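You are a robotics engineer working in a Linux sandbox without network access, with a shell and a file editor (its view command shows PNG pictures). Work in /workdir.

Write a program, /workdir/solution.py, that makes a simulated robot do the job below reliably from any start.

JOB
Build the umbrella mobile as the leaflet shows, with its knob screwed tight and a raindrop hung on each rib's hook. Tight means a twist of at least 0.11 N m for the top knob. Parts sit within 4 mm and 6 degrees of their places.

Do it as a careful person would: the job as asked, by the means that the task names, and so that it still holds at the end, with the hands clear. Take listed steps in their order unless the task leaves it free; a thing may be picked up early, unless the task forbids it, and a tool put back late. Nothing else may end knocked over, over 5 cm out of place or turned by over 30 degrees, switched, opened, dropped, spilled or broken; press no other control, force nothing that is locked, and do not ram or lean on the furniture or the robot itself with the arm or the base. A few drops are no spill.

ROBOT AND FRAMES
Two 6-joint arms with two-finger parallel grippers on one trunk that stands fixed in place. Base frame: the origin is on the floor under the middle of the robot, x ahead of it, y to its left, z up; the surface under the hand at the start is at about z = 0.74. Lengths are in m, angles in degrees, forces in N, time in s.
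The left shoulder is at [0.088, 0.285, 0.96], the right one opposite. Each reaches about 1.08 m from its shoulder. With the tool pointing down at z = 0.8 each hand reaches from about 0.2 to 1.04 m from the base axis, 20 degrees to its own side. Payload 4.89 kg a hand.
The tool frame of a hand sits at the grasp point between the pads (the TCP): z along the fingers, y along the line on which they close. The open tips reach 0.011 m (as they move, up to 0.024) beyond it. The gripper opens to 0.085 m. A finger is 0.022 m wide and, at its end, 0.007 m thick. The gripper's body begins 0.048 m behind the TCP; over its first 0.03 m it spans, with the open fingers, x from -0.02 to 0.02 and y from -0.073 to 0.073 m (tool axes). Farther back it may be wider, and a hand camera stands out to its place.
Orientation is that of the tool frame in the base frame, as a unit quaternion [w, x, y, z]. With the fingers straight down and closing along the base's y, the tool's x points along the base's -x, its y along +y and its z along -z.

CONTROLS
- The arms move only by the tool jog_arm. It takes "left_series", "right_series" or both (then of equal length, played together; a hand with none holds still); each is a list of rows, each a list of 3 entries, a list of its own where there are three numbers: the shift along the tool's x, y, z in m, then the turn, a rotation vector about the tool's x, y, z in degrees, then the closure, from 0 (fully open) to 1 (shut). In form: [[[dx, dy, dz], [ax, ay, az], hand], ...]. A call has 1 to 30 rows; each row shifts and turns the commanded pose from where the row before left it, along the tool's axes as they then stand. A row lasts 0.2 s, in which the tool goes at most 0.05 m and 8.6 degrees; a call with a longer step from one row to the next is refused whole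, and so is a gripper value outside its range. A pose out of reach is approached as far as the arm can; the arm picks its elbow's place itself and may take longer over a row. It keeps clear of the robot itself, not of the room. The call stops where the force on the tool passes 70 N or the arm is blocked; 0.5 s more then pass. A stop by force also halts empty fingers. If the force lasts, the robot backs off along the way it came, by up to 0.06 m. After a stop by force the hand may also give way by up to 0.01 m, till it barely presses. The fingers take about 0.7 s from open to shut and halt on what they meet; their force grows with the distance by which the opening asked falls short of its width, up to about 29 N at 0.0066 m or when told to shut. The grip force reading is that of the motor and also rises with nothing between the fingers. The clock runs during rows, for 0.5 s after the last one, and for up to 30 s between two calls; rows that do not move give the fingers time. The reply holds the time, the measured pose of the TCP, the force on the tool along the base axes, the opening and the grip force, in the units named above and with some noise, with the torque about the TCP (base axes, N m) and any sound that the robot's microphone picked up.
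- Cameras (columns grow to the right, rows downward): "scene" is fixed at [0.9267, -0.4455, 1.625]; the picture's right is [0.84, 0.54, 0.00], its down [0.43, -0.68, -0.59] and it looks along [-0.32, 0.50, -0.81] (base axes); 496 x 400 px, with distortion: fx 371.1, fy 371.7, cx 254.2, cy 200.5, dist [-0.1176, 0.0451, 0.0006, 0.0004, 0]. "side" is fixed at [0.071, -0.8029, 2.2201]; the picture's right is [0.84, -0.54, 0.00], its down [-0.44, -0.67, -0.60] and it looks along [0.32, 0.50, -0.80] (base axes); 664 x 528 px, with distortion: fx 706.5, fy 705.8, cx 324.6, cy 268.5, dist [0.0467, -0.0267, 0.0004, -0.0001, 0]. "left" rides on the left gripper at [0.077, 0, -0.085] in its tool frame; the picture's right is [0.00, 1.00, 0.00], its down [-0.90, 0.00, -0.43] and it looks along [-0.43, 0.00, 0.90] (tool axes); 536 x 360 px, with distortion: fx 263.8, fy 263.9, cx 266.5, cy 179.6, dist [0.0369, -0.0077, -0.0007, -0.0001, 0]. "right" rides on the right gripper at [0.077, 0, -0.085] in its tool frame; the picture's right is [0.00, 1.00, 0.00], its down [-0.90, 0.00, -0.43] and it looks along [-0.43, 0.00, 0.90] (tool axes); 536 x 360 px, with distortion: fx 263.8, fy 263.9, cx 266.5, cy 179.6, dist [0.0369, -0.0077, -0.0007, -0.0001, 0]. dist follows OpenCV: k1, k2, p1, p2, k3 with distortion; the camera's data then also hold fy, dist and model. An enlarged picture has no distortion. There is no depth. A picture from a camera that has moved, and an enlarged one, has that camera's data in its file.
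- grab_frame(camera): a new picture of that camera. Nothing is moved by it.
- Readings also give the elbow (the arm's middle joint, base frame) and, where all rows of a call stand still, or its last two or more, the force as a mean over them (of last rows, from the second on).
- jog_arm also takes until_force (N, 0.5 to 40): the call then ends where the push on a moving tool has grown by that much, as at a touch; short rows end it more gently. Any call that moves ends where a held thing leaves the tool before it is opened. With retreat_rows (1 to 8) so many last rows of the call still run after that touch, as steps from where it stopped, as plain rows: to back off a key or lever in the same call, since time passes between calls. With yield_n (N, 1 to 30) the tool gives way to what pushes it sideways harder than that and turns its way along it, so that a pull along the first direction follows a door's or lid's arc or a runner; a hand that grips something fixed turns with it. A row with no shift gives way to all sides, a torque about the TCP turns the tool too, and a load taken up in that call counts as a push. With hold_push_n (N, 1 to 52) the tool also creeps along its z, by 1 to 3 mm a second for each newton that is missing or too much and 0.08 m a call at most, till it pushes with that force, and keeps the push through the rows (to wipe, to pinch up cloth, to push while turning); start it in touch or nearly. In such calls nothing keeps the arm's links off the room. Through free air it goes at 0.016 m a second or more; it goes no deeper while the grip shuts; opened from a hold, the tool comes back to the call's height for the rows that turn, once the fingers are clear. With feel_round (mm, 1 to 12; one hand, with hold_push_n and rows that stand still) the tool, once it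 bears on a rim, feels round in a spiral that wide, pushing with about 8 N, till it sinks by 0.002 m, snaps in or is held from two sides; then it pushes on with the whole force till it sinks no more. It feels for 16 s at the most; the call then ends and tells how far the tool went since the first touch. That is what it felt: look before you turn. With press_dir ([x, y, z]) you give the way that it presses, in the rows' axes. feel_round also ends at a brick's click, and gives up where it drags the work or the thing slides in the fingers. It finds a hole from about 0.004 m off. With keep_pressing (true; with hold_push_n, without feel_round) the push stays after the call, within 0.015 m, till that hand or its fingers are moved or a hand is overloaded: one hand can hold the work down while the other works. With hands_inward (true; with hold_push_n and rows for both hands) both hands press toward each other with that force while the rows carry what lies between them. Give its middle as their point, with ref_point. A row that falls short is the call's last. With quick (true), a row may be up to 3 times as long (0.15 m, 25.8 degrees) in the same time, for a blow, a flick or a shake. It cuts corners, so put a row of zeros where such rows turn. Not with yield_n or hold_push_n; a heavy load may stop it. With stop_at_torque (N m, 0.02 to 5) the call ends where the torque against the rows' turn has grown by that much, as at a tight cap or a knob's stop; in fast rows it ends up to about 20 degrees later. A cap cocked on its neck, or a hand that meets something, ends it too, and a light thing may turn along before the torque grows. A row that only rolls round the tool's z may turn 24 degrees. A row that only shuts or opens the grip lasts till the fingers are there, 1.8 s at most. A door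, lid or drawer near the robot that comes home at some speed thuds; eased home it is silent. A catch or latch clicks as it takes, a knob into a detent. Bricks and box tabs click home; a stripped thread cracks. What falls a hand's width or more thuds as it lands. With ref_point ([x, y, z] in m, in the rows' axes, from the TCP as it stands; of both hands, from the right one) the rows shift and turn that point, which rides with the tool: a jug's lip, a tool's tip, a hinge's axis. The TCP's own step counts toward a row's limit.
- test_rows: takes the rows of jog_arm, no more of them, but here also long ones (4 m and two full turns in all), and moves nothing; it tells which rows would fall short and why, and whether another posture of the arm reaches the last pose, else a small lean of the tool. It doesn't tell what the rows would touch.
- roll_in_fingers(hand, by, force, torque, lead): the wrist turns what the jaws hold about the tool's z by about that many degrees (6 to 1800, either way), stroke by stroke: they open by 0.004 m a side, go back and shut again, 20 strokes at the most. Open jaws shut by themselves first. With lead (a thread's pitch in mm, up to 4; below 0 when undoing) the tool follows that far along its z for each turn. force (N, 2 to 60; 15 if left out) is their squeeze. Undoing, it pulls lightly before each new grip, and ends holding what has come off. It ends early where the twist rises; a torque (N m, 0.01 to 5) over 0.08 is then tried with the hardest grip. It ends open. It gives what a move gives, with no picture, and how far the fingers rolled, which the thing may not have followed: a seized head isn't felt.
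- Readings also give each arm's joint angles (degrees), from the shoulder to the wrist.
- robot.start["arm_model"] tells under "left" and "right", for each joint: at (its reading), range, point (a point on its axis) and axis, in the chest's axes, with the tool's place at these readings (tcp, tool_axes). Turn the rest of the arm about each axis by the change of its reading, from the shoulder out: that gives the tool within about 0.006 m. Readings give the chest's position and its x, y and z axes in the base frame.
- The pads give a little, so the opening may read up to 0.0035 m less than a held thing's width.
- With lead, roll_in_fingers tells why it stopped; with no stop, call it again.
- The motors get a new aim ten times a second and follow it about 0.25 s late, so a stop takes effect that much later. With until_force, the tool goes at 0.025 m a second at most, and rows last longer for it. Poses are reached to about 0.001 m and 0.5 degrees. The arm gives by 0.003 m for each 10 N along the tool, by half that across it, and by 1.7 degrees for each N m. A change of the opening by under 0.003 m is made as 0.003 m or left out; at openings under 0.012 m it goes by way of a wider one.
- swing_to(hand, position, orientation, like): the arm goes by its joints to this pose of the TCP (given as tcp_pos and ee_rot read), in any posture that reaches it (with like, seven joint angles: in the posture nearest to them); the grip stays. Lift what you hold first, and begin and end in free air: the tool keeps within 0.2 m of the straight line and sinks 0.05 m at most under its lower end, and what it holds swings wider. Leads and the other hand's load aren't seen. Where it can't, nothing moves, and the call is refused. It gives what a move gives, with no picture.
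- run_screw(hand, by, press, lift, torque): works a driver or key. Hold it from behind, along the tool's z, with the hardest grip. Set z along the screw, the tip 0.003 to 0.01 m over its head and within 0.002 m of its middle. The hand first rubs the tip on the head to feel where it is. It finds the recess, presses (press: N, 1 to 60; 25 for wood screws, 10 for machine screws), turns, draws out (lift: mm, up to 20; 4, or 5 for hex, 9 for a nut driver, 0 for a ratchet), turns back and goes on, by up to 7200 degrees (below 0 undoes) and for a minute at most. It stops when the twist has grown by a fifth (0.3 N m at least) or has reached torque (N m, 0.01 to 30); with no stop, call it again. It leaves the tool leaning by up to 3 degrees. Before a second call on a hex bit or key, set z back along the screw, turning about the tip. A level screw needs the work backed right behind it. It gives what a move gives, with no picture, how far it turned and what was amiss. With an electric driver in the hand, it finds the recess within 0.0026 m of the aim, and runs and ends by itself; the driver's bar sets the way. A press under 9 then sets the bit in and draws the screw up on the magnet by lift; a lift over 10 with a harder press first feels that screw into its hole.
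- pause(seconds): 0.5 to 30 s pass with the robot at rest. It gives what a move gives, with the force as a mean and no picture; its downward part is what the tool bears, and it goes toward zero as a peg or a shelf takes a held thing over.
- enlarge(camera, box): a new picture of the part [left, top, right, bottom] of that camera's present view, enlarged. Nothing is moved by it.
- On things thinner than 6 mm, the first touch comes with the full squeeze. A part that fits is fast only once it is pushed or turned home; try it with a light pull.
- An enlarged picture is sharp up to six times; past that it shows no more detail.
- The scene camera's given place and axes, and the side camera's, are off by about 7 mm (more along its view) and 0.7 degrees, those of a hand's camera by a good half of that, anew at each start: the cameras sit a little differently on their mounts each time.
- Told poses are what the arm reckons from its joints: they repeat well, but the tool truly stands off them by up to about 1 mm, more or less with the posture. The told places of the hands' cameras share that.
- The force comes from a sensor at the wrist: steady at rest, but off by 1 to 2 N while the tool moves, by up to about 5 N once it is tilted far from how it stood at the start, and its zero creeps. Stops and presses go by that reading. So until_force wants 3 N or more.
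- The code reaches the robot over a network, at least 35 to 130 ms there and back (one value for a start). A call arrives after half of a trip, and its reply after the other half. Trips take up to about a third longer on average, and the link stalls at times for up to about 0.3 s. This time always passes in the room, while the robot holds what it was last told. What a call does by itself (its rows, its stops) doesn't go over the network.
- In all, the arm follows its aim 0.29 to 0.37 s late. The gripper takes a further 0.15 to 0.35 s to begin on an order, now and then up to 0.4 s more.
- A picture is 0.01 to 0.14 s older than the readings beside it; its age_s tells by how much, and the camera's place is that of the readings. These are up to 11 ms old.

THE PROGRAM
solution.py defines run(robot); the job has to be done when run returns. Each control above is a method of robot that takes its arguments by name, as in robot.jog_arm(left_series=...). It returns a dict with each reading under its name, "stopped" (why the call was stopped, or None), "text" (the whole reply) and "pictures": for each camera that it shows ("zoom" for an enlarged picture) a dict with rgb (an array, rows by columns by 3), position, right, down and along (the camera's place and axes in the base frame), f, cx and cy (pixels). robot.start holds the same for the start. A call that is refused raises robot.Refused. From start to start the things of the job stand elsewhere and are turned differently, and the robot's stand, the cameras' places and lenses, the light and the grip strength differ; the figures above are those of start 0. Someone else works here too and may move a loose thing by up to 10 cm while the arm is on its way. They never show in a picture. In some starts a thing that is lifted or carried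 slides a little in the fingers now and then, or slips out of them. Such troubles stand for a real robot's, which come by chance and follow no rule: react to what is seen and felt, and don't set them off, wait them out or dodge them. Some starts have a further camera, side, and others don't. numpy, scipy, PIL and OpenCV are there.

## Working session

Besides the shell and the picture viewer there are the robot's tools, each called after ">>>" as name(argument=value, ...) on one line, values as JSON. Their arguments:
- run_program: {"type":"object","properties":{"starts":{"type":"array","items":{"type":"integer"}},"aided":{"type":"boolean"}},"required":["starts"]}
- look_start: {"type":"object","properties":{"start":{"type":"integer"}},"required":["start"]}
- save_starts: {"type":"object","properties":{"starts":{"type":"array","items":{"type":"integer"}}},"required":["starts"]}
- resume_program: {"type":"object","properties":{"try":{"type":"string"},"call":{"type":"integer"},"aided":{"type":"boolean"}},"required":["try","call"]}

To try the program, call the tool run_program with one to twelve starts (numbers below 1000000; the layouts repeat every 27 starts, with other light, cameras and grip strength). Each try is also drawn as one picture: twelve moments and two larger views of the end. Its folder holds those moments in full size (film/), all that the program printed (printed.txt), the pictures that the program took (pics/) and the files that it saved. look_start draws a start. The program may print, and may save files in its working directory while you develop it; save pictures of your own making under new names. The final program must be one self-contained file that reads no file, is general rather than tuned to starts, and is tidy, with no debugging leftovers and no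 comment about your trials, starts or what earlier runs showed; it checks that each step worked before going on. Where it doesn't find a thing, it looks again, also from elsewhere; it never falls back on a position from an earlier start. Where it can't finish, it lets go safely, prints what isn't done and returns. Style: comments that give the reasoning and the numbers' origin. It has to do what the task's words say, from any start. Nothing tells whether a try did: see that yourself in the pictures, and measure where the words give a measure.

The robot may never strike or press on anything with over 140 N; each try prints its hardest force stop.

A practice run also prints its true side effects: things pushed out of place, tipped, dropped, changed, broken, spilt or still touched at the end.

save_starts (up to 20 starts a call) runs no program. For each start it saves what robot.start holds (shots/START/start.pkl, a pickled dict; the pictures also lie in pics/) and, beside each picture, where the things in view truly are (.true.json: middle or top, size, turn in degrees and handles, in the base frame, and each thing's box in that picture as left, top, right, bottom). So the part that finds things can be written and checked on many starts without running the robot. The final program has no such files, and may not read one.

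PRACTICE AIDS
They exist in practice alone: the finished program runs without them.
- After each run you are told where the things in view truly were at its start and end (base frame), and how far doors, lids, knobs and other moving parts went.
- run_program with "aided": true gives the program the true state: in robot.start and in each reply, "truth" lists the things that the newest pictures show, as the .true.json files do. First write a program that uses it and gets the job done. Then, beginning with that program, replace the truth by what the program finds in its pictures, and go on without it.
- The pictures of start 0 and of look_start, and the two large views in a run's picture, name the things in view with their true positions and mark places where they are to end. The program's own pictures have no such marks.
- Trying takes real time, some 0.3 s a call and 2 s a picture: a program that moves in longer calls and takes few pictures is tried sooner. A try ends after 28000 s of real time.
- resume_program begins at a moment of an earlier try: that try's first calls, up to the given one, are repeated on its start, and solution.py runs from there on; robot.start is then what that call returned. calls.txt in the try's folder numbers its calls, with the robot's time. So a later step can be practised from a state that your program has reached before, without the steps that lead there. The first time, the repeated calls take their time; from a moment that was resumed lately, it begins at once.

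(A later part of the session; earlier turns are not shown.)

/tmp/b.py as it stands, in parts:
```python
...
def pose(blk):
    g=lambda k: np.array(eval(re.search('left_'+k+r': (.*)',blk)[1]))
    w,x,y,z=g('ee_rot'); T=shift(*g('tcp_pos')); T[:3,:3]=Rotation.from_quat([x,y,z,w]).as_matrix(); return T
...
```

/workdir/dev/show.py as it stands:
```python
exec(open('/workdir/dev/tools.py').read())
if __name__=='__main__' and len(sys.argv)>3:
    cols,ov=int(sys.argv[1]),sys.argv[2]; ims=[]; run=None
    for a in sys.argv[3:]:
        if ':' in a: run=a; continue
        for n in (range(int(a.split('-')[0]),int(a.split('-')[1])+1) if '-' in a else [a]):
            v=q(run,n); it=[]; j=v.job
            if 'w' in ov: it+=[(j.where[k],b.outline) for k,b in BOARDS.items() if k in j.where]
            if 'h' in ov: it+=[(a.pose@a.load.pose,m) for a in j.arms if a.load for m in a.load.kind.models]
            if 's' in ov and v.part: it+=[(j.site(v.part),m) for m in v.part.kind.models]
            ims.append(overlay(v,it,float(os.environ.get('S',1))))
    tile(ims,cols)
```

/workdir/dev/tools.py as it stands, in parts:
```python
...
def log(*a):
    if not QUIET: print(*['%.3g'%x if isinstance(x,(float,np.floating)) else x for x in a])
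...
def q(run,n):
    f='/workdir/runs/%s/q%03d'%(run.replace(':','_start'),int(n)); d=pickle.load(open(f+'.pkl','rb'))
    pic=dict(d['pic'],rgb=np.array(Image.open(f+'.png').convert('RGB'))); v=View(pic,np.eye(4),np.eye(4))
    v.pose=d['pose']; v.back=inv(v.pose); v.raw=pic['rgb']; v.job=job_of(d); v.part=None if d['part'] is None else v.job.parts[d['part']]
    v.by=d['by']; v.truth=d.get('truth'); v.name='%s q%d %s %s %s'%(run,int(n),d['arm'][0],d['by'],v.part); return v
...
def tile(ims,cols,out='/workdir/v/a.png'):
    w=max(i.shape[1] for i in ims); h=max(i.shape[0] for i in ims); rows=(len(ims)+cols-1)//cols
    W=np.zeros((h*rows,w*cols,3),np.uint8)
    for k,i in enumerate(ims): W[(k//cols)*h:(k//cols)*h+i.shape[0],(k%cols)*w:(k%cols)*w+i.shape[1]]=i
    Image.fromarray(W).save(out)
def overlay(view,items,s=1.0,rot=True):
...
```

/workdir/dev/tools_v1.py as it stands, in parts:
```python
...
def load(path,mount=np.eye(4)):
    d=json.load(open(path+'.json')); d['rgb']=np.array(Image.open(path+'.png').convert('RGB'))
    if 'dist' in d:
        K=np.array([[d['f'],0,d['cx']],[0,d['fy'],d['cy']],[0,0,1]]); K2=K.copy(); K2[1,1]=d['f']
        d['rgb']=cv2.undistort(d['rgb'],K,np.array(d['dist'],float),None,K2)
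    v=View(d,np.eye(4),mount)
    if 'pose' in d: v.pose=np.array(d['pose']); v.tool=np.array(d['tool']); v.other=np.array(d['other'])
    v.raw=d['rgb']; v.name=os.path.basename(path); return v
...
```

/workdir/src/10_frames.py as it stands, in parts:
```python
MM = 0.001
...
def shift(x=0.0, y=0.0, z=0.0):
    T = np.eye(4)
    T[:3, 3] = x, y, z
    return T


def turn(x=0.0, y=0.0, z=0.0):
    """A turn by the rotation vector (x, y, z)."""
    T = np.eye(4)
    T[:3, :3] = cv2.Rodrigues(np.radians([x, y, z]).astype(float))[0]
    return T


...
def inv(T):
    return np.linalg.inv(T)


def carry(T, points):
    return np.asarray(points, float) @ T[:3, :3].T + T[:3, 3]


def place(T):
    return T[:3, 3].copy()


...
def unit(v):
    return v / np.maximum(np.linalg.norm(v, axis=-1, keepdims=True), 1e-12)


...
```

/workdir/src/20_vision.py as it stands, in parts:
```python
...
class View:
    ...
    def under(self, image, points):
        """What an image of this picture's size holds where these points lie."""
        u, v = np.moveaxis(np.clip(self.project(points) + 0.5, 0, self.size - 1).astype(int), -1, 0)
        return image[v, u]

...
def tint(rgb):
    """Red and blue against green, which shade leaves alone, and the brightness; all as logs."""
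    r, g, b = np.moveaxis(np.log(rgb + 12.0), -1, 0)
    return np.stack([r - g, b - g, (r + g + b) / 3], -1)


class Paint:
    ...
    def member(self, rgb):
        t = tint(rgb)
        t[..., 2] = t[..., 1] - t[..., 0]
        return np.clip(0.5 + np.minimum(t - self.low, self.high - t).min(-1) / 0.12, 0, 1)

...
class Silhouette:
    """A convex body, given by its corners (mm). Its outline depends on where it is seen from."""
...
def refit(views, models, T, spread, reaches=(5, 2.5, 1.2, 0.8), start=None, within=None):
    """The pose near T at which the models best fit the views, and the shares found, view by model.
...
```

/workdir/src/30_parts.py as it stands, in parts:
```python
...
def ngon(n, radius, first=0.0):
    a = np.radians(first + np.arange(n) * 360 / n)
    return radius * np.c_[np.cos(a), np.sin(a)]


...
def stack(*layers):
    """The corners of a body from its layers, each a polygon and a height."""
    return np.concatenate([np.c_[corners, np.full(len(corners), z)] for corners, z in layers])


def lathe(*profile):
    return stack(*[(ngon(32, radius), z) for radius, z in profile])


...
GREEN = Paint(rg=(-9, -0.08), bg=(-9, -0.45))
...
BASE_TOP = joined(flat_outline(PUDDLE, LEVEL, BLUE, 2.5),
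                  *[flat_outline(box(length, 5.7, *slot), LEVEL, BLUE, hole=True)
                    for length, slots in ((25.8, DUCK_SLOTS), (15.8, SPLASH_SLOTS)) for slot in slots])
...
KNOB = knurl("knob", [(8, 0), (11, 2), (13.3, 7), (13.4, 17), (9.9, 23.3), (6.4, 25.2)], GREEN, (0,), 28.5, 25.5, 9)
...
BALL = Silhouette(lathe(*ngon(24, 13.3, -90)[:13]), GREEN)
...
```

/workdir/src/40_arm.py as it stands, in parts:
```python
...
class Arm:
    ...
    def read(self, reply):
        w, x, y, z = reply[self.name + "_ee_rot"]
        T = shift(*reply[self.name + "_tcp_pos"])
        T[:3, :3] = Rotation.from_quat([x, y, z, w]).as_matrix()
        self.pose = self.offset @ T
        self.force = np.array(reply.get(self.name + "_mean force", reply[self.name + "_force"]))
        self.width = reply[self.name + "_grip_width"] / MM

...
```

```bash
cd /workdir; head -30 runs/022_start114/log.txt | cut -c1-200; for s in 108 110 117; do echo == $s; grep -E "bore |RIGHTED|checkpoint|gather|left \[|put down|TROUBLE|STOPPED|HEARD|closer" runs/022_start$s/log.txt | grep -v "bore down" | cut -c1-150; done
```

```text
c5 p1 t8 find rack 0.7 [[0.65]] [0.8359 0.3385 0.7582 yaw -80.33]
c5 p1 t8 wall 0.655
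c7 p2 t12 find tray 0.7 [[0.94]] [0.7488 -0.2243 0.7558 yaw -76.37]
c10 p3 t19 find base 0.7 [[0.9]] [0.8099 0.0537 0.7718 yaw -140.67]
c12 p4 t25 follow base [1.08 1.44 2.98 0.   0.   0.78] [[0.24]]
c16 p5 t33 find base 0.7 [[0.87]] [0.8097 0.0539 0.7717 yaw -140.66]
c16 p5 t33 TROUBLE the base was not where it had been
c18 p6 t38 find rack 0.7 [[0.65]] [0.8365 0.3385 0.7581 yaw -80.29]
c18 p6 t38 wall 0.655
c20 p7 t41 find tray 0.7 [[0.93]] [0.7487 -0.2241 0.7557 yaw -76.32]
c23 p8 t48 find base 0.7 [[0.89]] [0.8097 0.0540 0.7714 yaw -140.78]
c25 p9 t54 follow base [0.96 1.29 3.1  0.   0.   0.75] [[0.23]]
c29 p10 t62 find base 0.7 [[0.9]] [0.8098 0.0539 0.7714 yaw -140.90]
c29 p10 t62 TROUBLE the base was not where it had been
c31 p11 t66 find rack 0.7 [[0.67]] [0.8357 0.3383 0.7583 yaw -80.30]
c31 p11 t66 wall 0.655
c33 p12 t70 find tray 0.7 [[0.91]] [0.7488 -0.2242 0.7559 yaw -76.36]
c36 p13 t77 find base 0.7 [[0.9]] [0.8099 0.0537 0.7715 yaw -140.77]
c38 p14 t83 follow base [1.2  1.5  2.68 0.   0.   0.85] [[0.22]]
c42 p15 t91 find base 0.7 [[0.9]] [0.8097 0.0536 0.7716 yaw -140.69]
c42 p15 t91 TROUBLE the base was not where it had been
c44 p16 t95 find rack 0.7 [[0.68]] [0.8356 0.3385 0.7583 yaw -80.33]
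c44 p16 t95 wall 0.655
c46 p17 t99 find tray 0.7 [[0.9]] [0.7488 -0.2241 0.7557 yaw -76.33]
c49 p18 t106 find base 0.7 [[0.9]] [0.8100 0.0539 0.7714 yaw -140.69]
c51 p19 t112 follow base [1.24 1.45 2.38 0.   0.   0.94] [[0.2]]
c55 p20 t120 find base 0.7 [[0.89]] [0.8098 0.0537 0.7713 yaw -140.77]
c55 p20 t120 TROUBLE the base was not where it had been
c57 p21 t124 find rack 0.7 [[0.66]] [0.8359 0.3383 0.7581 yaw -80.35]
c57 p21 t124 wall 0.655
== 108
c57 p18 t128 == checkpoint knob lost
c80 p27 t186 closer knob [ 0.37 -0.09  0.75] 0.716 [ 380.17  -87.15  765.15   97.54 -124.13  -35.49]
c80 p27 t186 gather knob 846 3.34e-08 25.5 [   0.      0.     28.5    46.59 -173.87   -0.  ] True
c97 p31 t239 bore [-0.48 -0.07 -0.87] [-0.  0.  1.]
c98 p31 t244 put down [450.74 -70.   763.  ] [-3.65 44.98 -1.51] 0.158
c105 p31 t264 left [-0.87 -0.41 -0.27]
c126 p40 t317 closer knob [ 0.45 -0.07  0.75] 0.736 [ 457.8   -64.87  752.5   106.96   31.86 -110.98]
c126 p40 t317 gather knob 224 10 26.7 [ -5.79  21.61   7.36  90.7  -69.6   72.44] False
c144 p44 t371 bore [-0.79  0.02  0.61] [-0.98  0.    0.22]
c145 p44 t376 put down [450.74 -70.   762.19] [ 1.32 45.    0.55] 0.158
c151 p44 t394 left [-0.11 -0.07  0.99]
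c171 p53 t446 closer knob [ 0.43 -0.08  0.75] 0.939 [432.36 -82.33 740.28   0.17   0.48 130.02]
c171 p53 t446 gather knob 891 0.000361 25.5 [   0.      0.     28.5    46.59 -173.87   -0.  ] True
c190 p57 t502 bore [-0.33 -0.04  0.94] [0. 0. 1.]
c191 p57 t506 put down [450.74 -70.   763.63] [-2.3  19.19 -0.39] 0.158
c198 p57 t528 left [ 0. -0.  1.]
c218 p66 t579 closer knob [ 0.46 -0.07  0.75] 0.848 [ 460.29  -69.7   740.45    0.15    1.52 -154.35]
c218 p66 t579 gather knob 918 0.000404 25.5 [   0.      0.     28.5    46.59 -173.87   -0.  ] True
c235 p70 t630 bore [-0.29 -0.05  0.96] [-0. -0.  1.]
c239 p72 t638 RIGHTED 3
c242 p72 t652 == checkpoint knob lost
c264 p81 t705 closer knob [ 0.5  -0.09  0.75] 0.744 [499.25 -94.33 747.2  -38.59  29.97  17.69]
c264 p81 t705 gather knob 937 0.00175 25.5 [   0.      0.     28.5    46.59 -173.87   -0.  ] True
c283 p85 t758 bore [ 0.6  -0.27  0.75] [ 0. -0.  1.]
c284 p85 t763 put down [450.74 -70.   761.62] [-15.19 -38.24   5.3 ] 0.158
c290 p85 t781 left [-0. -0.  1.]
c311 p94 t834 closer knob [ 0.46 -0.06  0.75] 0.98 [456.48 -60.05 740.26  -0.99   0.06 111.77]
c311 p94 t834 gather knob 912 0.000166 25.5 [   0.      0.     28.5    46.59 -173.87   -0.  ] True
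c329 p98 t885 bore [ 0.06 -0.03  1.  ] [-0.  0.  1.]
c333 p100 t893 RIGHTED 1
c336 p100 t907 == checkpoint knob lost
c359 p109 t964 closer knob [0.53 0.06 0.75] 0.691 [544.09  66.48 753.47   7.18 -91.85  27.54]
c359 p109 t964 gather knob 917 0.00123 25.5 [  0.     0.    28.5   46.59 173.87   0.  ] True
c377 p113 t1016 bore [0. 1. 0.] [-0.  0.  1.]
c378 p113 t1021 put down [450.74  90.   765.37] [0. 0. 0.] 0.156
c384 p113 t1040 left [-0.5  -0.86  0.  ]
c404 p122 t1088 closer knob [0.45 0.09 0.75] 0.659 [462.09  95.03 754.73 113.24  -1.08 -92.16]
c404 p122 t1088 gather knob 334 6.21 26.7 [ 11.78   6.8   24.1  151.23  40.52 -62.64] False
c424 p126 t1147 bore [0.72 0.3  0.62] [0.71 0.   0.7 ]
c425 p126 t1152 put down [450.74  90.   764.29] [ 16.6  -44.64  -6.88] 0.156
c431 p126 t1170 left [ 0.05 -0.03  1.  ]
c451 p135 t1218 closer knob [0.46 0.08 0.75] 0.748 [464.23  84.2  740.35   1.72 -12.41  82.57]
c451 p135 t1218 gather knob 987 0.000802 25.5 [  0.     0.    28.5   46.59 173.87   0.  ] True
c469 p139 t1271 bore [-0.27  0.01  0.96] [-0.  0.  1.]
c473 p141 t1279 RIGHTED 2
c476 p141 t1292 == checkpoint knob lost
c498 p150 t1346 closer knob [0.49 0.29 0.75] 0.802 [ 494.31  296.35  752.54   81.87   74.42 -113.67]
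c498 p150 t1346 gather knob 843 7.94e-07 25.5 [  0.    0.   28.5   0.  180.    0. ] True
c515 p154 t1397 bore [0. 1. 0.] [ 0. -0.  1.]
c516 p154 t1401 put down [450.74  90.   764.85] [0. 0. 0.] 0.156
c523 p154 t1421 left [-0.49 -0.87  0.  ]
c544 p163 t1472 closer knob [0.45 0.09 0.75] 0.676 [ 460.85   95.97  752.54  109.09   29.64 -116.  ]
c544 p163 t1472 gather knob 318 6.21 26.7 [ -3.64 -13.58  24.59 -85.42 111.32  35.33] False
c563 p167 t1530 bore [0.75 0.24 0.62] [ 0.7  -0.    0.71]
c564 p167 t1535 put down [450.74  90.   765.15] [ 13.14 -44.78  -5.44] 0.156
c570 p167 t1553 left [ 0.07 -0.04  1.  ]
c590 p176 t1602 closer knob [0.46 0.08 0.75] 0.916 [460.55  80.81 740.78   0.25  -1.07 -57.67]
c590 p176 t1602 gather knob 989 0.000716 25.5 [  0.     0.    28.5   46.59 173.87   0.  ] True
c609 p180 t1655 bore [-0.24 -0.    0.97] [-0. -0.  1.]
c613 p182 t1662 RIGHTED 2
c614 p182 t1668 put down [450.74  90.   764.87] [0. 0. 0.] 0.156
== 110
c70 p20 t154 == checkpoint knob lost
c92 p29 t207 closer knob [ 0.44 -0.16  0.75] 0.656 [ 432.48 -155.5   750.69   95.82  -51.55  110.53]
c92 p29 t207 gather knob 940 0.000147 25.5 [   0.      0.     28.5    23.49 -178.46   -0.  ] True
c110 p33 t263 bore [0. 1. 0.] [ 0. -0.  1.]
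c111 p33 t268 put down [456.04 -10.   765.75] [0. 0. 0.] 0.165
c118 p33 t289 left [-0. -1. -0.]
c138 p42 t336 closer knob [ 0.46 -0.01  0.75] 0.487 [462.99 -14.42 744.88   9.71 -51.93 -84.53]
c138 p42 t336 gather knob 350 6.21 26.7 [   6.01   10.41   25.68   69.18 -119.82   28.65] False
c157 p46 t394 bore [-0.63  0.33  0.7 ] [-0.7   0.    0.71]
c158 p46 t398 put down [456.04 -10.   764.16] [18.26 41.83  7.05] 0.165
c164 p46 t418 left [0. 0. 1.]
c184 p55 t467 closer knob [ 0.45 -0.02  0.75] 0.773 [446.35 -18.26 738.62   2.15   0.82  82.1 ]
c184 p55 t467 gather knob 884 0.00019 25.5 [   0.      0.     28.5    46.59 -173.87   -0.  ] True
c203 p59 t524 bore [-0.27  0.02  0.96] [0. 0. 1.]
c207 p61 t532 RIGHTED 2
c210 p61 t546 == checkpoint knob lost
c232 p70 t602 closer knob [ 0.53 -0.12  0.75] 0.684 [ 532.57 -104.17  751.38   49.56  115.44 -127.21]
c232 p70 t602 gather knob 1035 0.000666 25.5 [   0.      0.     28.5    23.49 -178.46   -0.  ] True
c250 p74 t657 bore [0. 1. 0.] [-0. -0.  1.]
c251 p74 t661 put down [456.04 -10.   766.07] [0. 0. 0.] 0.165
c258 p74 t682 left [-0. -1.  0.]
c278 p83 t729 closer knob [ 0.46 -0.01  0.75] 0.759 [ 464.5    -1.68  751.91  -58.04 -104.12  118.69]
c278 p83 t729 gather knob 288 6.21 26.7 [  11.63    6.71   27.14   35.19 -131.32   14.53] False
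c295 p87 t783 bore [-0.69 -0.41  0.59] [-0.7  -0.    0.71]
c296 p87 t787 put down [456.04 -10.   765.94] [-22.81  44.32  -9.45] 0.165
c303 p87 t809 left [ 0.06 -0.04  1.  ]
c323 p96 t862 closer knob [ 0.46 -0.02  0.75] 0.86 [464.48 -23.73 739.19   1.43   0.14  -2.06]
c323 p96 t862 gather knob 939 2.35e-05 25.5 [   0.      0.     28.5    46.59 -173.87   -0.  ] True
c340 p100 t914 bore [-0.26  0.05  0.96] [ 0. -0.  1.]
c344 p102 t922 RIGHTED 2
c347 p102 t936 == checkpoint knob lost
c370 p111 t992 closer knob [ 0.52 -0.08  0.75] 0.659 [514.88 -88.39 746.7  -10.56  66.99  80.82]
c370 p111 t992 gather knob 1052 0.00179 25.5 [   0.      0.     28.5    46.59 -173.87   -0.  ] True
c389 p115 t1047 bore [-0.89  0.01 -0.46] [-0. -0.  1.]
c390 p115 t1052 put down [456.04 -10.   762.16] [ 0.39 45.    0.16] 0.165
c397 p115 t1074 left [0.47 0.83 0.31]
c418 p124 t1129 closer knob [0.46 0.   0.75] 0.76 [456.14  -9.25 753.4  -95.63 -17.23 -57.35]
c418 p124 t1129 gather knob 328 2.94 25.5 [ -4.68  -4.68  27.7  -59.84 144.47  13.27] True
c437 p128 t1184 bore [0.74 0.03 0.67] [ 0.42 -0.01  0.91]
c438 p128 t1189 put down [456.04  10.   764.6 ] [  1.41 -45.    -0.58] 0.165
c444 p128 t1208 left [ 0.03 -0.04  1.  ]
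c463 p137 t1249 closer knob [ 0.46 -0.    0.75] 0.944 [ 462.53   -1.52  738.85    0.25    0.04 -147.43]
c463 p137 t1249 gather knob 882 0.000302 25.5 [   0.      0.     28.5    46.59 -173.87   -0.  ] True
c481 p141 t1302 bore [-0.3   0.02  0.95] [-0. -0.  1.]
c485 p143 t1310 RIGHTED 2
c488 p143 t1322 == checkpoint knob lost
c510 p152 t1377 closer knob [ 0.48 -0.15  0.75] 0.604 [ 493.74 -153.31  752.16   85.86  -72.82  -98.75]
c510 p152 t1377 gather knob 1003 0.00019 25.5 [   0.      0.     28.5    23.49 -178.46   -0.  ] True
c528 p156 t1430 bore [-0.91 -0.31 -0.29] [0. 0. 1.]
c529 p156 t1434 put down [456.04 -10.   761.66] [-17.14  44.62  -7.1 ] 0.165
c536 p156 t1456 left [ 0.65 -0.56  0.51]
c556 p165 t1508 closer knob [ 0.49 -0.01  0.75] 0.625 [ 484.93   -6.    758.61   79.19 -129.27   86.57]
c556 p165 t1508 gather knob 373 2.02 25.5 [ -5.56  -3.21  27.26 -40.27 150.31   8.93] True
c573 p169 t1562 bore [ 0.97 -0.06  0.22] [ 0.42 -0.    0.91]
c574 p169 t1567 put down [456.04 -10.   765.2 ] [ -3.3  -44.99   1.37] 0.165
c581 p169 t1587 left [0.26 0.47 0.84]
c601 p178 t1638 closer knob [ 0.46 -0.    0.75] 0.733 [ 454.41   -9.1   746.26  -46.77  -45.09 -135.65]
c601 p178 t1638 gather knob 613 0.578 25.5 [ -2.7   -1.56  28.17 -43.57 162.61   4.58] True
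c620 p182 t1693 bore [ 0.61 -0.01  0.79] [ 0.21 -0.01  0.98]
c621 p182 t1698 put down [456.04 -10.   761.04] [ -0.43 -37.42   0.15] 0.165
c627 p182 t1717 left [ 0. -0.  1.]
c648 p191 t1768 closer knob [0.46 0.   0.75] 0.77 [461.73   0.37 740.09  -1.48  -1.12 -95.19]
c648 p191 t1768 gather knob 892 0.000327 25.5 [  0.     0.    28.5   46.59 173.87   0.  ] True
c665 p195 t1820 bore [-0.28 -0.05  0.96] [0. 0. 1.]
c669 p197 t1828 RIGHTED 3
c670 p197 t1834 put down [456.04  10.   765.89] [0. 0. 0.] 0.165
== 117
c55 p18 t126 == checkpoint knob lost
c78 p27 t186 closer knob [ 0.45 -0.54  0.75] 0.739 [ 456.99 -543.48  752.99   60.71  -90.68 -101.33]
c78 p27 t186 gather knob 948 0.00133 25.5 [  0.     0.    28.5   46.59 173.87   0.  ] True
c97 p31 t245 bore [-0.95  0.03 -0.3 ] [-0. -0.  1.]
c98 p31 t249 put down [449.15 -10.   762.61] [ 1.63 45.    0.68] 0.164
c104 p31 t270 left [0.43 0.78 0.46]
c124 p40 t320 closer knob [ 0.45 -0.    0.76] 0.674 [447.47  -9.96 745.51 -37.41  16.46  -7.07]
c124 p40 t320 gather knob 327 2.11 25.5 [ -4.48  -4.48  27.09 -59.84 144.47  13.27] True
c141 p44 t375 bore [-0.2   0.02  0.98] [0.42 0.   0.91]
c142 p44 t380 put down [449.15 -10.   768.31] [ 1.2  11.79  0.12] 0.164
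c148 p44 t399 left [ 0.   -0.01  1.  ]
c168 p53 t447 closer knob [ 0.44 -0.01  0.75] 0.84 [ 444.7   -11.92  740.14    1.81   -1.49 -150.22]
c168 p53 t447 gather knob 875 0.000331 25.5 [   0.      0.     28.5    46.59 -173.87   -0.  ] True
c187 p57 t504 bore [-0.31  0.    0.95] [-0. -0.  1.]
c191 p59 t512 RIGHTED 2
c194 p59 t526 == checkpoint knob lost
c216 p68 t580 closer knob [ 0.48 -0.31  0.75] 0.508 [ 482.97 -316.06  743.51  -37.86   -9.53  -52.3 ]
c216 p68 t580 gather knob 1023 0.000319 25.5 [  0.    0.   28.5   0.  180.    0. ] True
c233 p72 t633 bore [ 0.94  0.01 -0.33] [0. 0. 1.]
c234 p72 t638 put down [449.15 -10.   762.49] [  0.71 -45.    -0.3 ] 0.164
c241 p72 t658 left [0.46 0.77 0.43]
c261 p81 t707 closer knob [ 0.45 -0.01  0.75] 0.717 [448.73 -15.73 746.19  -2.67  52.19 111.63]
c261 p81 t707 gather knob 336 2.25 25.5 [ -5.75  -3.32  27.74 -40.27 150.31   8.93] True
c280 p85 t763 bore [-0.26  0.02  0.96] [0.42 0.   0.91]
c281 p85 t768 put down [449.15 -10.   769.05] [ 1.25 15.24  0.17] 0.164
c287 p85 t787 left [-0.  0.  1.]
c307 p94 t836 closer knob [ 0.44 -0.01  0.75] 0.893 [ 440.68  -13.29  740.19   -0.29   -0.65 -144.42]
c307 p94 t836 gather knob 871 0.00035 25.5 [   0.      0.     28.5    46.59 -173.87   -0.  ] True
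c326 p98 t892 bore [-0.26  0.05  0.96] [ 0. -0.  1.]
c330 p100 t900 RIGHTED 2
c334 p100 t916 put down [449.15 -10.   765.31] [0. 0. 0.] 0.164
```

```bash
cd /workdir && grep "bore?" runs/022_start108/log.txt | sed -n 9,24p | cut -c1-150; tail -12 runs/022_start117/log.txt | cut -c1-150; python3 dev/show.py 3 - 022:108 57 70 98 139 && python3 - <<'E'
exec(open('/workdir/dev/tools.py').read())
ims=[np.array(Image.open('/workdir/runs/022_start108/q%03d.png'%n).convert('RGB'))[::-1,::-1] for n in (57,70,98,139)]
v=q('022:114',4); ims.append(overlay(v,[(v.job.where['base'],BASE_TOP)]))
v=q('022:114',3); ims.append(v.raw[::-1,::-1])
tile(ims,3)
E
```

```text
c183 p54 t482 bore? right 0 0 [[0.2]] [ 0.62 -0.03 -0.78] -0 [-0.29  0.84 -0.45]
c185 p55 t486 bore? left -90 45 [[0.33]] [0.78 0.   0.63] 0.65 [ 0.38 -0.    0.92]
c187 p56 t493 bore? left 90 20 [[0.28]] [-0.9   0.   -0.44] -0 [-0.29  0.84 -0.45]
c189 p57 t497 bore? left 90 -65 [[0.28]] [-0.51 -0.    0.86] 1.03 [-0.34 -0.01  0.94]
c228 p67 t610 bore? right 0 0 [[0.33]] [ 0.62 -0.02 -0.78] -0 [ 0.15 -0.33 -0.93]
c230 p68 t614 bore? left -90 45 [[0.46]] [0.77 0.01 0.63] 0.603 [0.36 0.07 0.93]
c232 p69 t621 bore? left 90 20 [[0.31]] [-0.9  -0.01 -0.44] -0 [ 0.15 -0.33 -0.93]
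c234 p70 t625 bore? left 90 -65 [[0.29]] [-0.52 -0.01  0.86] 1.05 [-0.34 -0.04  0.94]
c276 p82 t738 bore? right 0 0 [[0.3]] [ 0.63 -0.02 -0.78] -0 [ 0.5   0.83 -0.25]
c278 p83 t742 bore? left -90 45 [[0.45]] [ 0.77 -0.    0.64] 1.21 [ 0.62 -0.23  0.75]
c280 p84 t749 bore? left 90 20 [[0.43]] [-0.9  -0.   -0.44] -0 [ 0.5   0.83 -0.25]
c282 p85 t753 bore? left 90 -65 [[0.27]] [-0.51 -0.    0.86] -0 [ 0.5   0.83 -0.25]
c322 p95 t865 bore? right 0 0 [[0.28]] [ 0.62 -0.02 -0.79] -0 [0.1  0.74 0.67]
c324 p96 t870 bore? left -90 45 [[0.32]] [0.77 0.   0.63] 0.624 [0.37 0.08 0.93]
c326 p97 t876 bore? left 90 20 [[0.33]] [-0.9  -0.   -0.44] -0 [ 0.21 -0.32 -0.92]
c328 p98 t880 bore? left 90 -65 [[0.22]] [-0.51 -0.    0.86] 1.03 [-0.04 -0.    1.  ]
c312 p94 t857 reached False -3.95 [ 0.7  0.2 -0.2]
c314 p94 t860 gripped knob 26.2 25.5 [-0.48 -0.05 -0.35]
c315 p94 t862 lifted 1.56
c319 p95 t872 bore? right 0 0 [[0.24]] [ 0.64 -0.02 -0.77] -0 [ 0.54 -0.45  0.71]
c321 p96 t876 bore? left -90 45 [[0.3]] [ 0.79 -0.01  0.62] 0.585 [0.38 0.07 0.92]
c323 p97 t883 bore? left 90 20 [[0.33]] [-0.89  0.   -0.45] -0 [ 0.54 -0.45  0.71]
c325 p98 t888 bore? left 90 -65 [[0.33]] [-0.52  0.    0.86] 1.02 [-0.31  0.05  0.95]
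c326 p98 t892 bore [-0.26  0.05  0.96] [ 0. -0.  1.]
c330 p100 t900 inspect knob [ 0.93 -0.14  0.35 -0.05  0.54 -0.  ] [0.43 0.42]
c330 p100 t900 RIGHTED 2
c334 p100 t916 put down [449.15 -10.   765.31] [0. 0. 0.] 0.164
c342 p100 t940 END cpu 60.1
```

View /workdir/v/a.png

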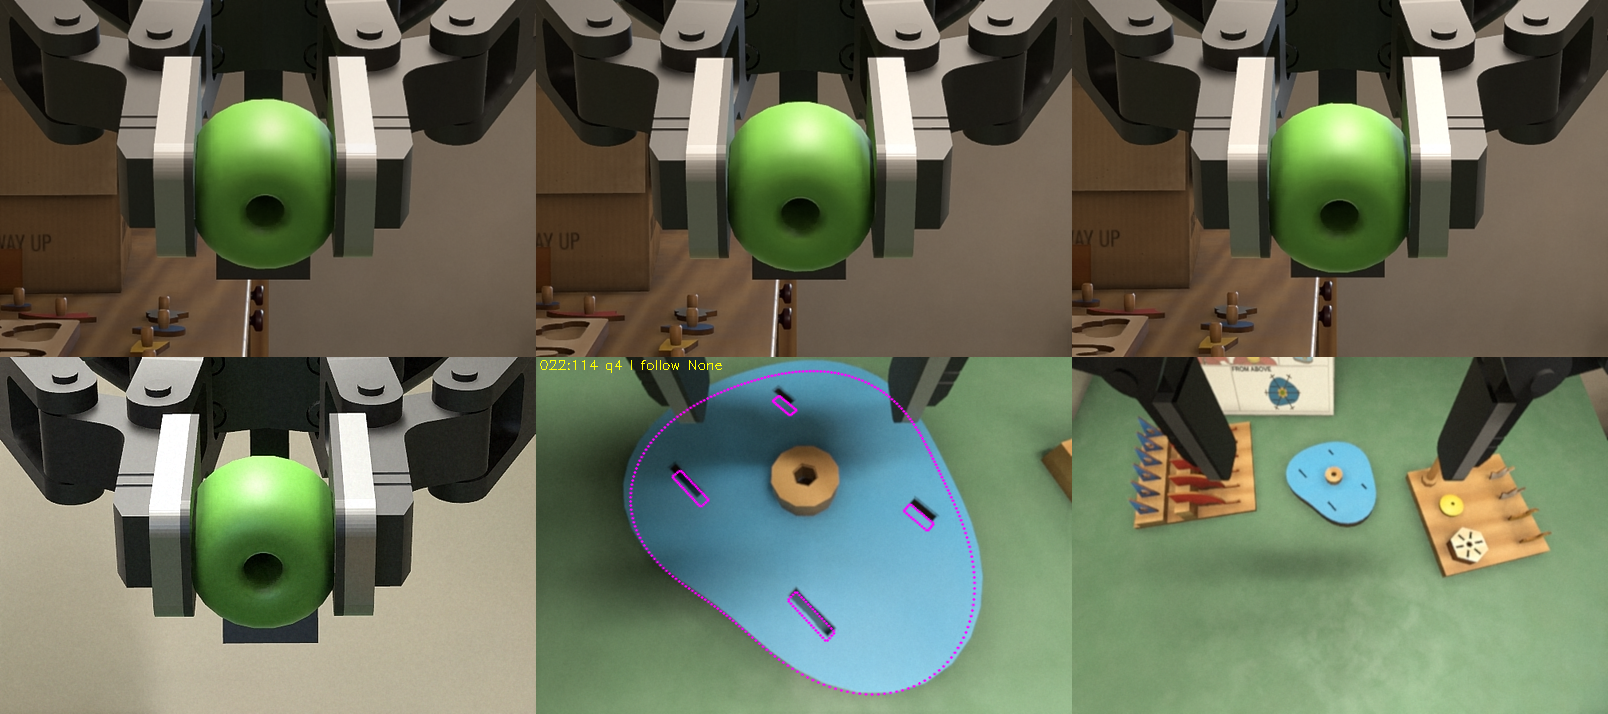

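```bash
cd /workdir && cat > /tmp/a.py <<'E'
exec(open('/workdir/dev/tools.py').read())
import re
frames = Rotation.random(3000, random_state=0).as_matrix(); ways=frames[:,:,2]
marks=stack((ngon(8, 2.6), 12.5),(ngon(4, 1), 12.5), (ngon(12, 5.5), 12.5)) * MM @ frames.transpose(0, 2, 1)
for s in (108,110,117):
  L=open('runs/022_start%d/log.txt'%s).read()
  for m in re.finditer(r'p(\d+) t\d+ bore (\[.*?\]) (\[.*?\])',L):
    n=int(m.group(1)); D=np.zeros((2,3000)); mx=[]
    for k in range(n-3,n+1):
        v=q('022:%d'%s,k); arm=v.job.left if v.job.left.load else v.job.right
        middle=shift(*carry(arm.load.pose,KNOB.solid.mean(0)))
        T,_=refit([v],[BALL],arm.pose@middle,(2,2,2,0,0,0))
        c=v.under(v.rgb,carry(T,marks)); light=tint(c)[...,2]; facing=ways@unit(carry(inv(T),place(v.pose)))>0.6
        ringed=GREEN.member(c[:,12:]).mean(1)>0.8
        a=(light[:,12:].min(1)-light[:,:12].mean(1))*facing*ringed
        b=(np.minimum(light[:,12:],light[:,12:].min(1,keepdims=True)+0.4).mean(1)-light[:,:12].max(1))*facing*ringed
        D=np.maximum(D,[a,b]); mx+=[a.max(),b.max()]
    out=[]
    for d in D:
        spot=(d>max(0.6*d.max(),0.25))&(ways@ways[d.argmax()]>0.9)
        out.append(unit(ways[spot].mean(0)) if spot.any() else None)
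    print(s,n,m.group(2),m.group(3),*out,np.array(mx[::2]),np.array(mx[1::2]))
E
python3 /tmp/a.py | cut -c1-175
```

```text
108 31 [-0.48 -0.07 -0.87] [-0.  0.  1.] [-0.46 -0.01 -0.89] None [ 0.12 -0.    0.44 -0.  ] [-0.    0.08  0.19 -0.  ]
108 44 [-0.79  0.02  0.61] [-0.98  0.    0.22] [-0.93  0.03  0.37] [-0.93  0.03  0.37] [-0.    0.    0.44  0.98] [-0.    0.05  0.12  0.83]
108 57 [-0.33 -0.04  0.94] [0. 0. 1.] [-0.28 -0.03  0.96] [-0.27  0.03  0.96] [-0.    0.53 -0.    0.77] [-0.    0.2   0.06  0.37]
108 70 [-0.29 -0.05  0.96] [-0. -0.  1.] [-0.25 -0.04  0.97] [-0.2   0.06  0.98] [-0.    0.56 -0.    0.79] [0.01 0.16 0.07 0.3 ]
108 85 [ 0.6  -0.27  0.75] [ 0. -0.  1.] [ 0.59 -0.31  0.74] [ 0.65 -0.32  0.69] [-0.    0.99 -0.    0.11] [-0.    0.52  0.05 -0.  ]
108 98 [ 0.06 -0.03  1.  ] [-0.  0.  1.] [ 0.09 -0.04  0.99] [ 0.08 -0.04  1.  ] [-0.    0.58 -0.    1.  ] [0.03 0.23 0.05 0.77]
108 113 [0. 1. 0.] [-0.  0.  1.] None None [-0.   -0.   -0.    0.01] [-0.    0.04  0.03  0.03]
108 126 [0.72 0.3  0.62] [0.71 0.   0.7 ] [0.76 0.3  0.58] [0.75 0.32 0.58] [-0.    1.06 -0.   -0.  ] [-0.    0.72  0.05  0.05]
108 139 [-0.27  0.01  0.96] [-0.  0.  1.] [-0.25  0.04  0.97] [-0.26  0.04  0.96] [-0.    0.41 -0.    0.92] [0.02 0.06 0.05 0.47]
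108 154 [0. 1. 0.] [ 0. -0.  1.] None None [-0.    0.   -0.    0.03] [-0.    0.05  0.05  0.03]
108 167 [0.75 0.24 0.62] [ 0.7  -0.    0.71] [0.76 0.3  0.58] [0.75 0.32 0.58] [-0.    1.12 -0.   -0.  ] [-0.    0.95  0.08 -0.  ]
108 180 [-0.24 -0.    0.97] [-0. -0.  1.] [-0.27  0.03  0.96] [-0.26  0.04  0.96] [-0.    0.45 -0.    1.01] [-0.    0.07  0.03  0.47]
110 33 [0. 1. 0.] [ 0. -0.  1.] None None [-0.    0.09 -0.   -0.  ] [-0.    0.05  0.07  0.04]
110 46 [-0.63  0.33  0.7 ] [-0.7   0.    0.71] [-0.68  0.32  0.66] [-0.66  0.38  0.65] [-0.   -0.    0.04  1.22] [-0.    0.02  0.04  0.69]
110 59 [-0.27  0.02  0.96] [0. 0. 1.] [-0.25  0.04  0.97] [-0.22  0.06  0.97] [-0.    0.52 -0.    0.91] [-0.    0.14  0.06  0.48]
110 74 [0. 1. 0.] [-0. -0.  1.] None None [-0. -0. -0. -0.] [0.04 0.08 0.01 0.05]
110 87 [-0.69 -0.41  0.59] [-0.7  -0.    0.71] [-0.72 -0.41  0.56] [-0.72 -0.4   0.57] [-0.    0.02  0.01  0.97] [0.02 0.12 0.05 0.4 ]
110 100 [-0.26  0.05  0.96] [ 0. -0.  1.] [-0.25  0.04  0.97] [-0.26  0.04  0.96] [-0.    0.57 -0.    0.93] [-0.    0.12  0.03  0.68]
110 115 [-0.89  0.01 -0.46] [-0. -0.  1.] [-0.88 -0.01 -0.47] [-0.88  0.02 -0.48] [-0.   -0.    0.96 -0.  ] [-0.    0.07  0.82  0.03]
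110 128 [0.74 0.03 0.67] [ 0.42 -0.01  0.91] [0.78 0.01 0.63] [0.76 0.01 0.65] [-0.    1.02 -0.   -0.  ] [-0.    0.76  0.08  0.04]
110 141 [-0.3   0.02  0.95] [-0. -0.  1.] [-0.27  0.03  0.96] [-0.26  0.04  0.96] [-0.    0.53 -0.    0.98] [-0.    0.14  0.07  0.76]
110 156 [-0.91 -0.31 -0.29] [0. 0. 1.] [-0.94 -0.28 -0.18] [-0.93 -0.32 -0.17] [-0.   -0.    0.47 -0.  ] [0.03 0.02 0.29 0.04]
110 169 [ 0.97 -0.06  0.22] [ 0.42 -0.    0.91] [ 1.   -0.07  0.03] [ 1.   -0.07  0.03] [ 0.1  1.4 -0.  -0. ] [0.04 1.   0.07 0.06]
110 182 [ 0.61 -0.01  0.79] [ 0.21 -0.01  0.98] [ 0.58 -0.01  0.82] [ 0.59 -0.01  0.81] [-0.    0.89 -0.    0.51] [0.02 0.59 0.05 0.14]
110 195 [-0.28 -0.05  0.96] [0. 0. 1.] [-0.31 -0.1   0.94] [-0.24 -0.12  0.96] [-0.    0.35 -0.    0.79] [-0.    0.04  0.06  0.36]
117 31 [-0.95  0.03 -0.3 ] [-0. -0.  1.] [-0.96 -0.01 -0.28] [-0.97  0.01 -0.23] [-0.   -0.    0.86 -0.  ] [-0.    0.05  0.45  0.02]
117 44 [-0.2   0.02  0.98] [0.42 0.   0.91] [-0.11  0.03  0.99] [-0.12  0.04  0.99] [-0.    0.65 -0.    0.69] [-0.    0.29  0.06  0.32]
117 57 [-0.31  0.    0.95] [-0. -0.  1.] [-0.22 -0.01  0.97] [-0.2   0.06  0.98] [-0.    0.54 -0.    0.8 ] [-0.    0.18  0.04  0.38]
117 72 [ 0.94  0.01 -0.33] [0. 0. 1.] [ 0.91  0.   -0.43] None [ 0.58  0.   -0.   -0.  ] [0.14 0.04 0.04 0.04]
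117 85 [-0.26  0.02  0.96] [0.42 0.   0.91] [-0.21  0.04  0.98] [-0.19  0.06  0.98] [-0.    0.64 -0.    0.79] [0.01 0.31 0.04 0.42]
117 98 [-0.26  0.05  0.96] [ 0. -0.  1.] [-0.22 -0.    0.97] [-0.2   0.06  0.98] [-0.    0.53 -0.    0.85] [0.02 0.08 0.05 0.38]
```

```bash
cd /workdir && cat > /tmp/a.py <<'E'
exec(open('/workdir/dev/tools.py').read())
import re
frames = Rotation.random(3000, random_state=0).as_matrix(); ways=frames[:,:,2]
marks=stack((ngon(4, 1.8), 12.5), (ngon(12, 6), 12.5)) * MM @ frames.transpose(0, 2, 1)
BALL = Silhouette(lathe(*ngon(24, 14.2, -90)[:13]), GREEN)
mid=KNOB.solid.mean(0)
for s in (108,110,117):
  L=open('runs/022_start%d/log.txt'%s).read()
  for m in re.finditer(r'p(\d+) t\d+ bore (\[.*?\]) (\[.*?\])',L):
    n=int(m.group(1)); out=[]
    for k in range(n-3,n+1):
        v=q('022:%d'%s,k); arm=v.job.left if v.job.left.load else v.job.right
        middle=shift(*carry(arm.load.pose,KNOB.solid.mean(0)))
        T,_=refit([v],[BALL],arm.pose@middle,(2,2,2,0,0,0),(6,4))
        c=v.under(v.rgb,carry(T,marks)); light=tint(c)[...,2]; facing=ways@unit(carry(inv(T),place(v.pose)))>0.6
        ringed=GREEN.member(c[:,4:]).mean(1)>0.8
        a=(light[:,4:].min(1)-light[:,:4].mean(1))*facing*ringed
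        if a.max()>0.25:
            F=np.eye(4); F[:3,:3]=frames[a.argmax()]
            new,sh=refit([v],KNOB.models,T@F@turn(x=180),(2,2,2,15,15,0),within=[shift(*-mid)])
            out+=['%d %.2f'%(k-n+3,a.max()),ways[a.argmax()],-(inv(T)@new)[:3,2],sh[0]]
    print(s,n,m.group(3),*out)
E
python3 /tmp/a.py | cut -c1-175
```

```text
108 31 [-0.  0.  1.] 2 0.49 [-0.59 -0.07 -0.81] [-0.49 -0.05 -0.87] [0.47]
108 44 [-0.98  0.    0.22] 2 0.58 [-0.96 -0.05  0.26] [-0.91  0.01  0.41] [0.35] 3 1.32 [-0.77  0.04  0.63] [-0.85 -0.    0.53] [0.65]
108 57 [0. 0. 1.] 1 0.73 [ 0.27 -0.03  0.96] [0.1  0.01 1.  ] [0.4] 3 1.05 [-0.21  0.06  0.98] [-0.13 -0.04  0.99] [0.34]
108 70 [-0. -0.  1.] 1 0.77 [ 0.27 -0.03  0.96] [ 0.1  -0.    0.99] [0.46] 3 1.03 [-0.2   0.06  0.98] [-0.09 -0.01  1.  ] [0.46]
108 85 [ 0. -0.  1.] 1 1.22 [ 0.63 -0.28  0.72] [ 0.6  -0.28  0.75] [0.47]
108 98 [-0.  0.  1.] 1 0.74 [ 0.27 -0.03  0.96] [0.11 0.01 0.99] [0.43] 3 1.12 [-0.2   0.06  0.98] [-0.08 -0.03  1.  ] [0.31]
108 113 [-0.  0.  1.]
108 126 [0.71 0.   0.7 ] 1 1.31 [0.7  0.36 0.61] [0.65 0.41 0.65] [0.58]
108 139 [-0.  0.  1.] 1 0.62 [ 0.27 -0.03  0.96] [0.1  0.01 0.99] [0.52] 3 1.12 [-0.2   0.06  0.98] [-0.1   0.01  0.99] [0.42]
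108 154 [ 0. -0.  1.]
108 167 [ 0.7  -0.    0.71] 1 1.42 [0.73 0.3  0.61] [0.67 0.37 0.64] [0.58]
108 180 [-0. -0.  1.] 1 0.63 [ 0.27 -0.03  0.96] [0.1  0.   0.99] [0.51] 3 1.06 [-0.15 -0.08  0.98] [-0.1   0.01  1.  ] [0.46]
110 33 [ 0. -0.  1.]
110 46 [-0.7   0.    0.71] 3 1.46 [-0.66  0.37  0.66] [-0.61  0.4   0.69] [0.67]
110 59 [0. 0. 1.] 1 0.74 [ 0.27 -0.03  0.96] [ 0.1  -0.02  0.99] [0.46] 3 1.11 [-0.27  0.03  0.96] [-0.19  0.02  0.98] [0.42]
110 74 [-0. -0.  1.]
110 87 [-0.7  -0.    0.71] 3 1.35 [-0.65 -0.41  0.64] [-0.61 -0.5   0.62] [0.51]
110 100 [ 0. -0.  1.] 1 0.75 [ 0.27 -0.03  0.96] [ 0.11 -0.01  0.99] [0.49] 3 1.02 [-0.27  0.03  0.96] [-0.19  0.02  0.98] [0.46]
110 115 [-0. -0.  1.] 2 1.05 [-0.88  0.02 -0.48] [-0.86  0.   -0.51] [0.57]
110 128 [ 0.42 -0.01  0.91] 1 1.19 [0.73 0.02 0.69] [ 0.5  -0.01  0.87] [0.72]
110 141 [-0. -0.  1.] 1 0.73 [ 0.27 -0.03  0.96] [ 0.1  -0.02  0.99] [0.46] 3 1.06 [-0.25  0.05  0.97] [-0.2   0.01  0.98] [0.47]
110 156 [0. 0. 1.] 2 0.67 [-0.93 -0.3  -0.19] [-0.88 -0.45 -0.17] [0.49] 3 0.58 [-0.9  -0.39  0.2 ] [-0.86 -0.39  0.32] [0.61]
110 169 [ 0.42 -0.    0.91] 1 1.31 [ 0.96 -0.09  0.25] [ 0.98 -0.02  0.18] [0.32]
110 182 [ 0.21 -0.01  0.98] 1 1.05 [0.5  0.04 0.86] [0.45 0.01 0.89] [0.5] 3 0.68 [ 0.06 -0.02  1.  ] [0.2  0.02 0.98] [0.32]
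110 195 [0. 0. 1.] 1 0.57 [ 0.27 -0.03  0.96] [ 0.1 -0.   1. ] [0.54] 3 1.00 [-0.21  0.06  0.98] [-0.14  0.01  0.99] [0.39]
117 31 [-0. -0.  1.] 2 1.08 [-0.93 -0.03 -0.35] [-0.96  0.02 -0.29] [0.46]
117 44 [0.42 0.   0.91] 1 0.87 [ 0.35 -0.    0.94] [0.16 0.05 0.98] [0.37] 3 0.95 [-0.25  0.05  0.97] [-0.13 -0.01  0.99] [0.5]
117 57 [-0. -0.  1.] 1 0.74 [ 0.27 -0.03  0.96] [ 0.1  -0.01  0.99] [0.49] 3 1.06 [-0.2   0.06  0.98] [-0.09 -0.01  1.  ] [0.47]
117 72 [0. 0. 1.] 0 0.97 [ 0.93  0.02 -0.36] [ 0.99 -0.02 -0.15] [0.3]
117 85 [0.42 0.   0.91] 1 0.79 [0.32 0.01 0.95] [0.16 0.04 0.99] [0.37] 3 0.99 [-0.25  0.05  0.97] [-0.14  0.03  0.99] [0.5]
117 98 [ 0. -0.  1.] 1 0.71 [ 0.27 -0.03  0.96] [0.1  0.   0.99] [0.48] 3 1.08 [-0.2   0.06  0.98] [-0.09 -0.01  1.  ] [0.51]
```

```bash
cd /workdir && cat > /tmp/a.py <<'E'
exec(open('/workdir/dev/tools.py').read())
import re
frames = Rotation.random(3000, random_state=0).as_matrix(); ways=frames[:,:,2]
marks=stack((ngon(4, 1.8), 9), (ngon(12, 6), 9)) * MM @ frames.transpose(0, 2, 1)
BALL = Silhouette(lathe(*ngon(24, 14.2, -90)[:13]), GREEN)
mid=KNOB.solid.mean(0)
for s in (108,110,117):
  L=open('runs/022_start%d/log.txt'%s).read()
  for m in re.finditer(r'p(\d+) t\d+ bore (\[.*?\]) (\[.*?\])',L):
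    n=int(m.group(1)); out=[]; D=np.zeros(3000)
    for k in range(n-3,n+1):
        v=q('022:%d'%s,k); arm=v.job.left if v.job.left.load else v.job.right
        middle=shift(*carry(arm.load.pose,KNOB.solid.mean(0)))
        T,_=refit([v],[BALL],arm.pose@middle,(2,2,2,0,0,0),(6,4))
        c=v.under(v.rgb,carry(T,marks)); light=tint(c)[...,2]; facing=ways@unit(carry(inv(T),place(v.pose)))>0.5
        ringed=GREEN.member(c[:,4:]).mean(1)>0.8
        a=(light[:,4:].min(1)-light[:,:4].mean(1))*facing*ringed; D=np.maximum(D,a)
        out+=['%.2f'%a.max()]
    spot=(D>max(0.6*D.max(),0.25))&(ways@ways[D.argmax()]>0.9)
    print(s,n,m.group(3),*out,unit(ways[spot].mean(0)) if spot.any() else None)
E
python3 /tmp/a.py | cut -c1-175
```

```text
108 31 [-0.  0.  1.] -0.00 -0.00 0.58 -0.00 [-0.34 -0.01 -0.94]
108 44 [-0.98  0.    0.22] -0.00 -0.00 0.50 0.59 [-0.83 -0.02  0.56]
108 57 [0. 0. 1.] -0.00 0.71 -0.00 1.10 [-0.02 -0.01  1.  ]
108 70 [-0. -0.  1.] -0.00 0.77 -0.00 1.17 [ 0.03 -0.02  1.  ]
108 85 [ 0. -0.  1.] -0.00 1.26 -0.00 -0.00 [ 0.55 -0.4   0.73]
108 98 [-0.  0.  1.] -0.00 0.77 -0.00 1.16 [ 0.04 -0.01  1.  ]
108 113 [-0.  0.  1.] -0.00 -0.00 0.30 -0.00 [-0.6   0.8   0.04]
108 126 [0.71 0.   0.7 ] -0.00 1.29 -0.00 -0.00 [0.65 0.51 0.57]
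108 139 [-0.  0.  1.] -0.00 0.61 -0.00 1.21 [-0.01 -0.    1.  ]
108 154 [ 0. -0.  1.] -0.00 -0.00 -0.00 -0.00 None
108 167 [ 0.7  -0.    0.71] -0.00 1.47 -0.00 -0.00 [0.68 0.44 0.59]
108 180 [-0. -0.  1.] -0.00 0.68 -0.00 1.18 [ 0.02 -0.01  1.  ]
110 33 [ 0. -0.  1.] -0.00 -0.00 -0.00 -0.00 None
110 46 [-0.7   0.    0.71] -0.00 -0.00 -0.00 1.35 [-0.68  0.52  0.53]
110 59 [0. 0. 1.] -0.00 0.78 -0.00 1.13 [-0.1   0.04  0.99]
110 74 [-0. -0.  1.] -0.00 -0.00 0.02 -0.00 None
110 87 [-0.7  -0.    0.71] -0.00 -0.00 -0.00 1.24 [-0.62 -0.6   0.5 ]
110 100 [ 0. -0.  1.] -0.00 0.84 -0.00 1.03 [-0.1  -0.01  1.  ]
110 115 [-0. -0.  1.] -0.00 -0.00 1.07 -0.00 [-0.89 -0.01 -0.45]
110 128 [ 0.42 -0.01  0.91] -0.00 1.22 0.01 -0.00 [0.74 0.02 0.67]
110 141 [-0. -0.  1.] -0.00 0.73 -0.00 1.09 [-0.12  0.03  0.99]
110 156 [0. 0. 1.] -0.00 -0.00 0.78 -0.00 [-0.88 -0.47 -0.05]
110 169 [ 0.42 -0.    0.91] 0.03 1.04 -0.00 -0.00 [ 1.   -0.01 -0.02]
110 182 [ 0.21 -0.01  0.98] -0.00 1.15 -0.00 0.75 [ 0.38 -0.    0.92]
110 195 [0. 0. 1.] -0.00 0.57 -0.00 1.08 [-0.02 -0.02  1.  ]
117 31 [-0. -0.  1.] -0.00 -0.00 1.07 -0.00 [-0.98 -0.01 -0.2 ]
117 44 [0.42 0.   0.91] -0.00 0.89 -0.00 0.97 [0.04 0.01 1.  ]
117 57 [-0. -0.  1.] -0.00 0.74 -0.00 1.11 [ 0.05 -0.03  1.  ]
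117 72 [0. 0. 1.] 0.93 -0.00 -0.00 -0.00 [ 1.   -0.05 -0.07]
117 85 [0.42 0.   0.91] -0.00 0.89 -0.00 1.00 [-0.    0.01  1.  ]
117 98 [ 0. -0.  1.] -0.00 0.71 -0.00 1.08 [ 0.05 -0.03  1.  ]
```

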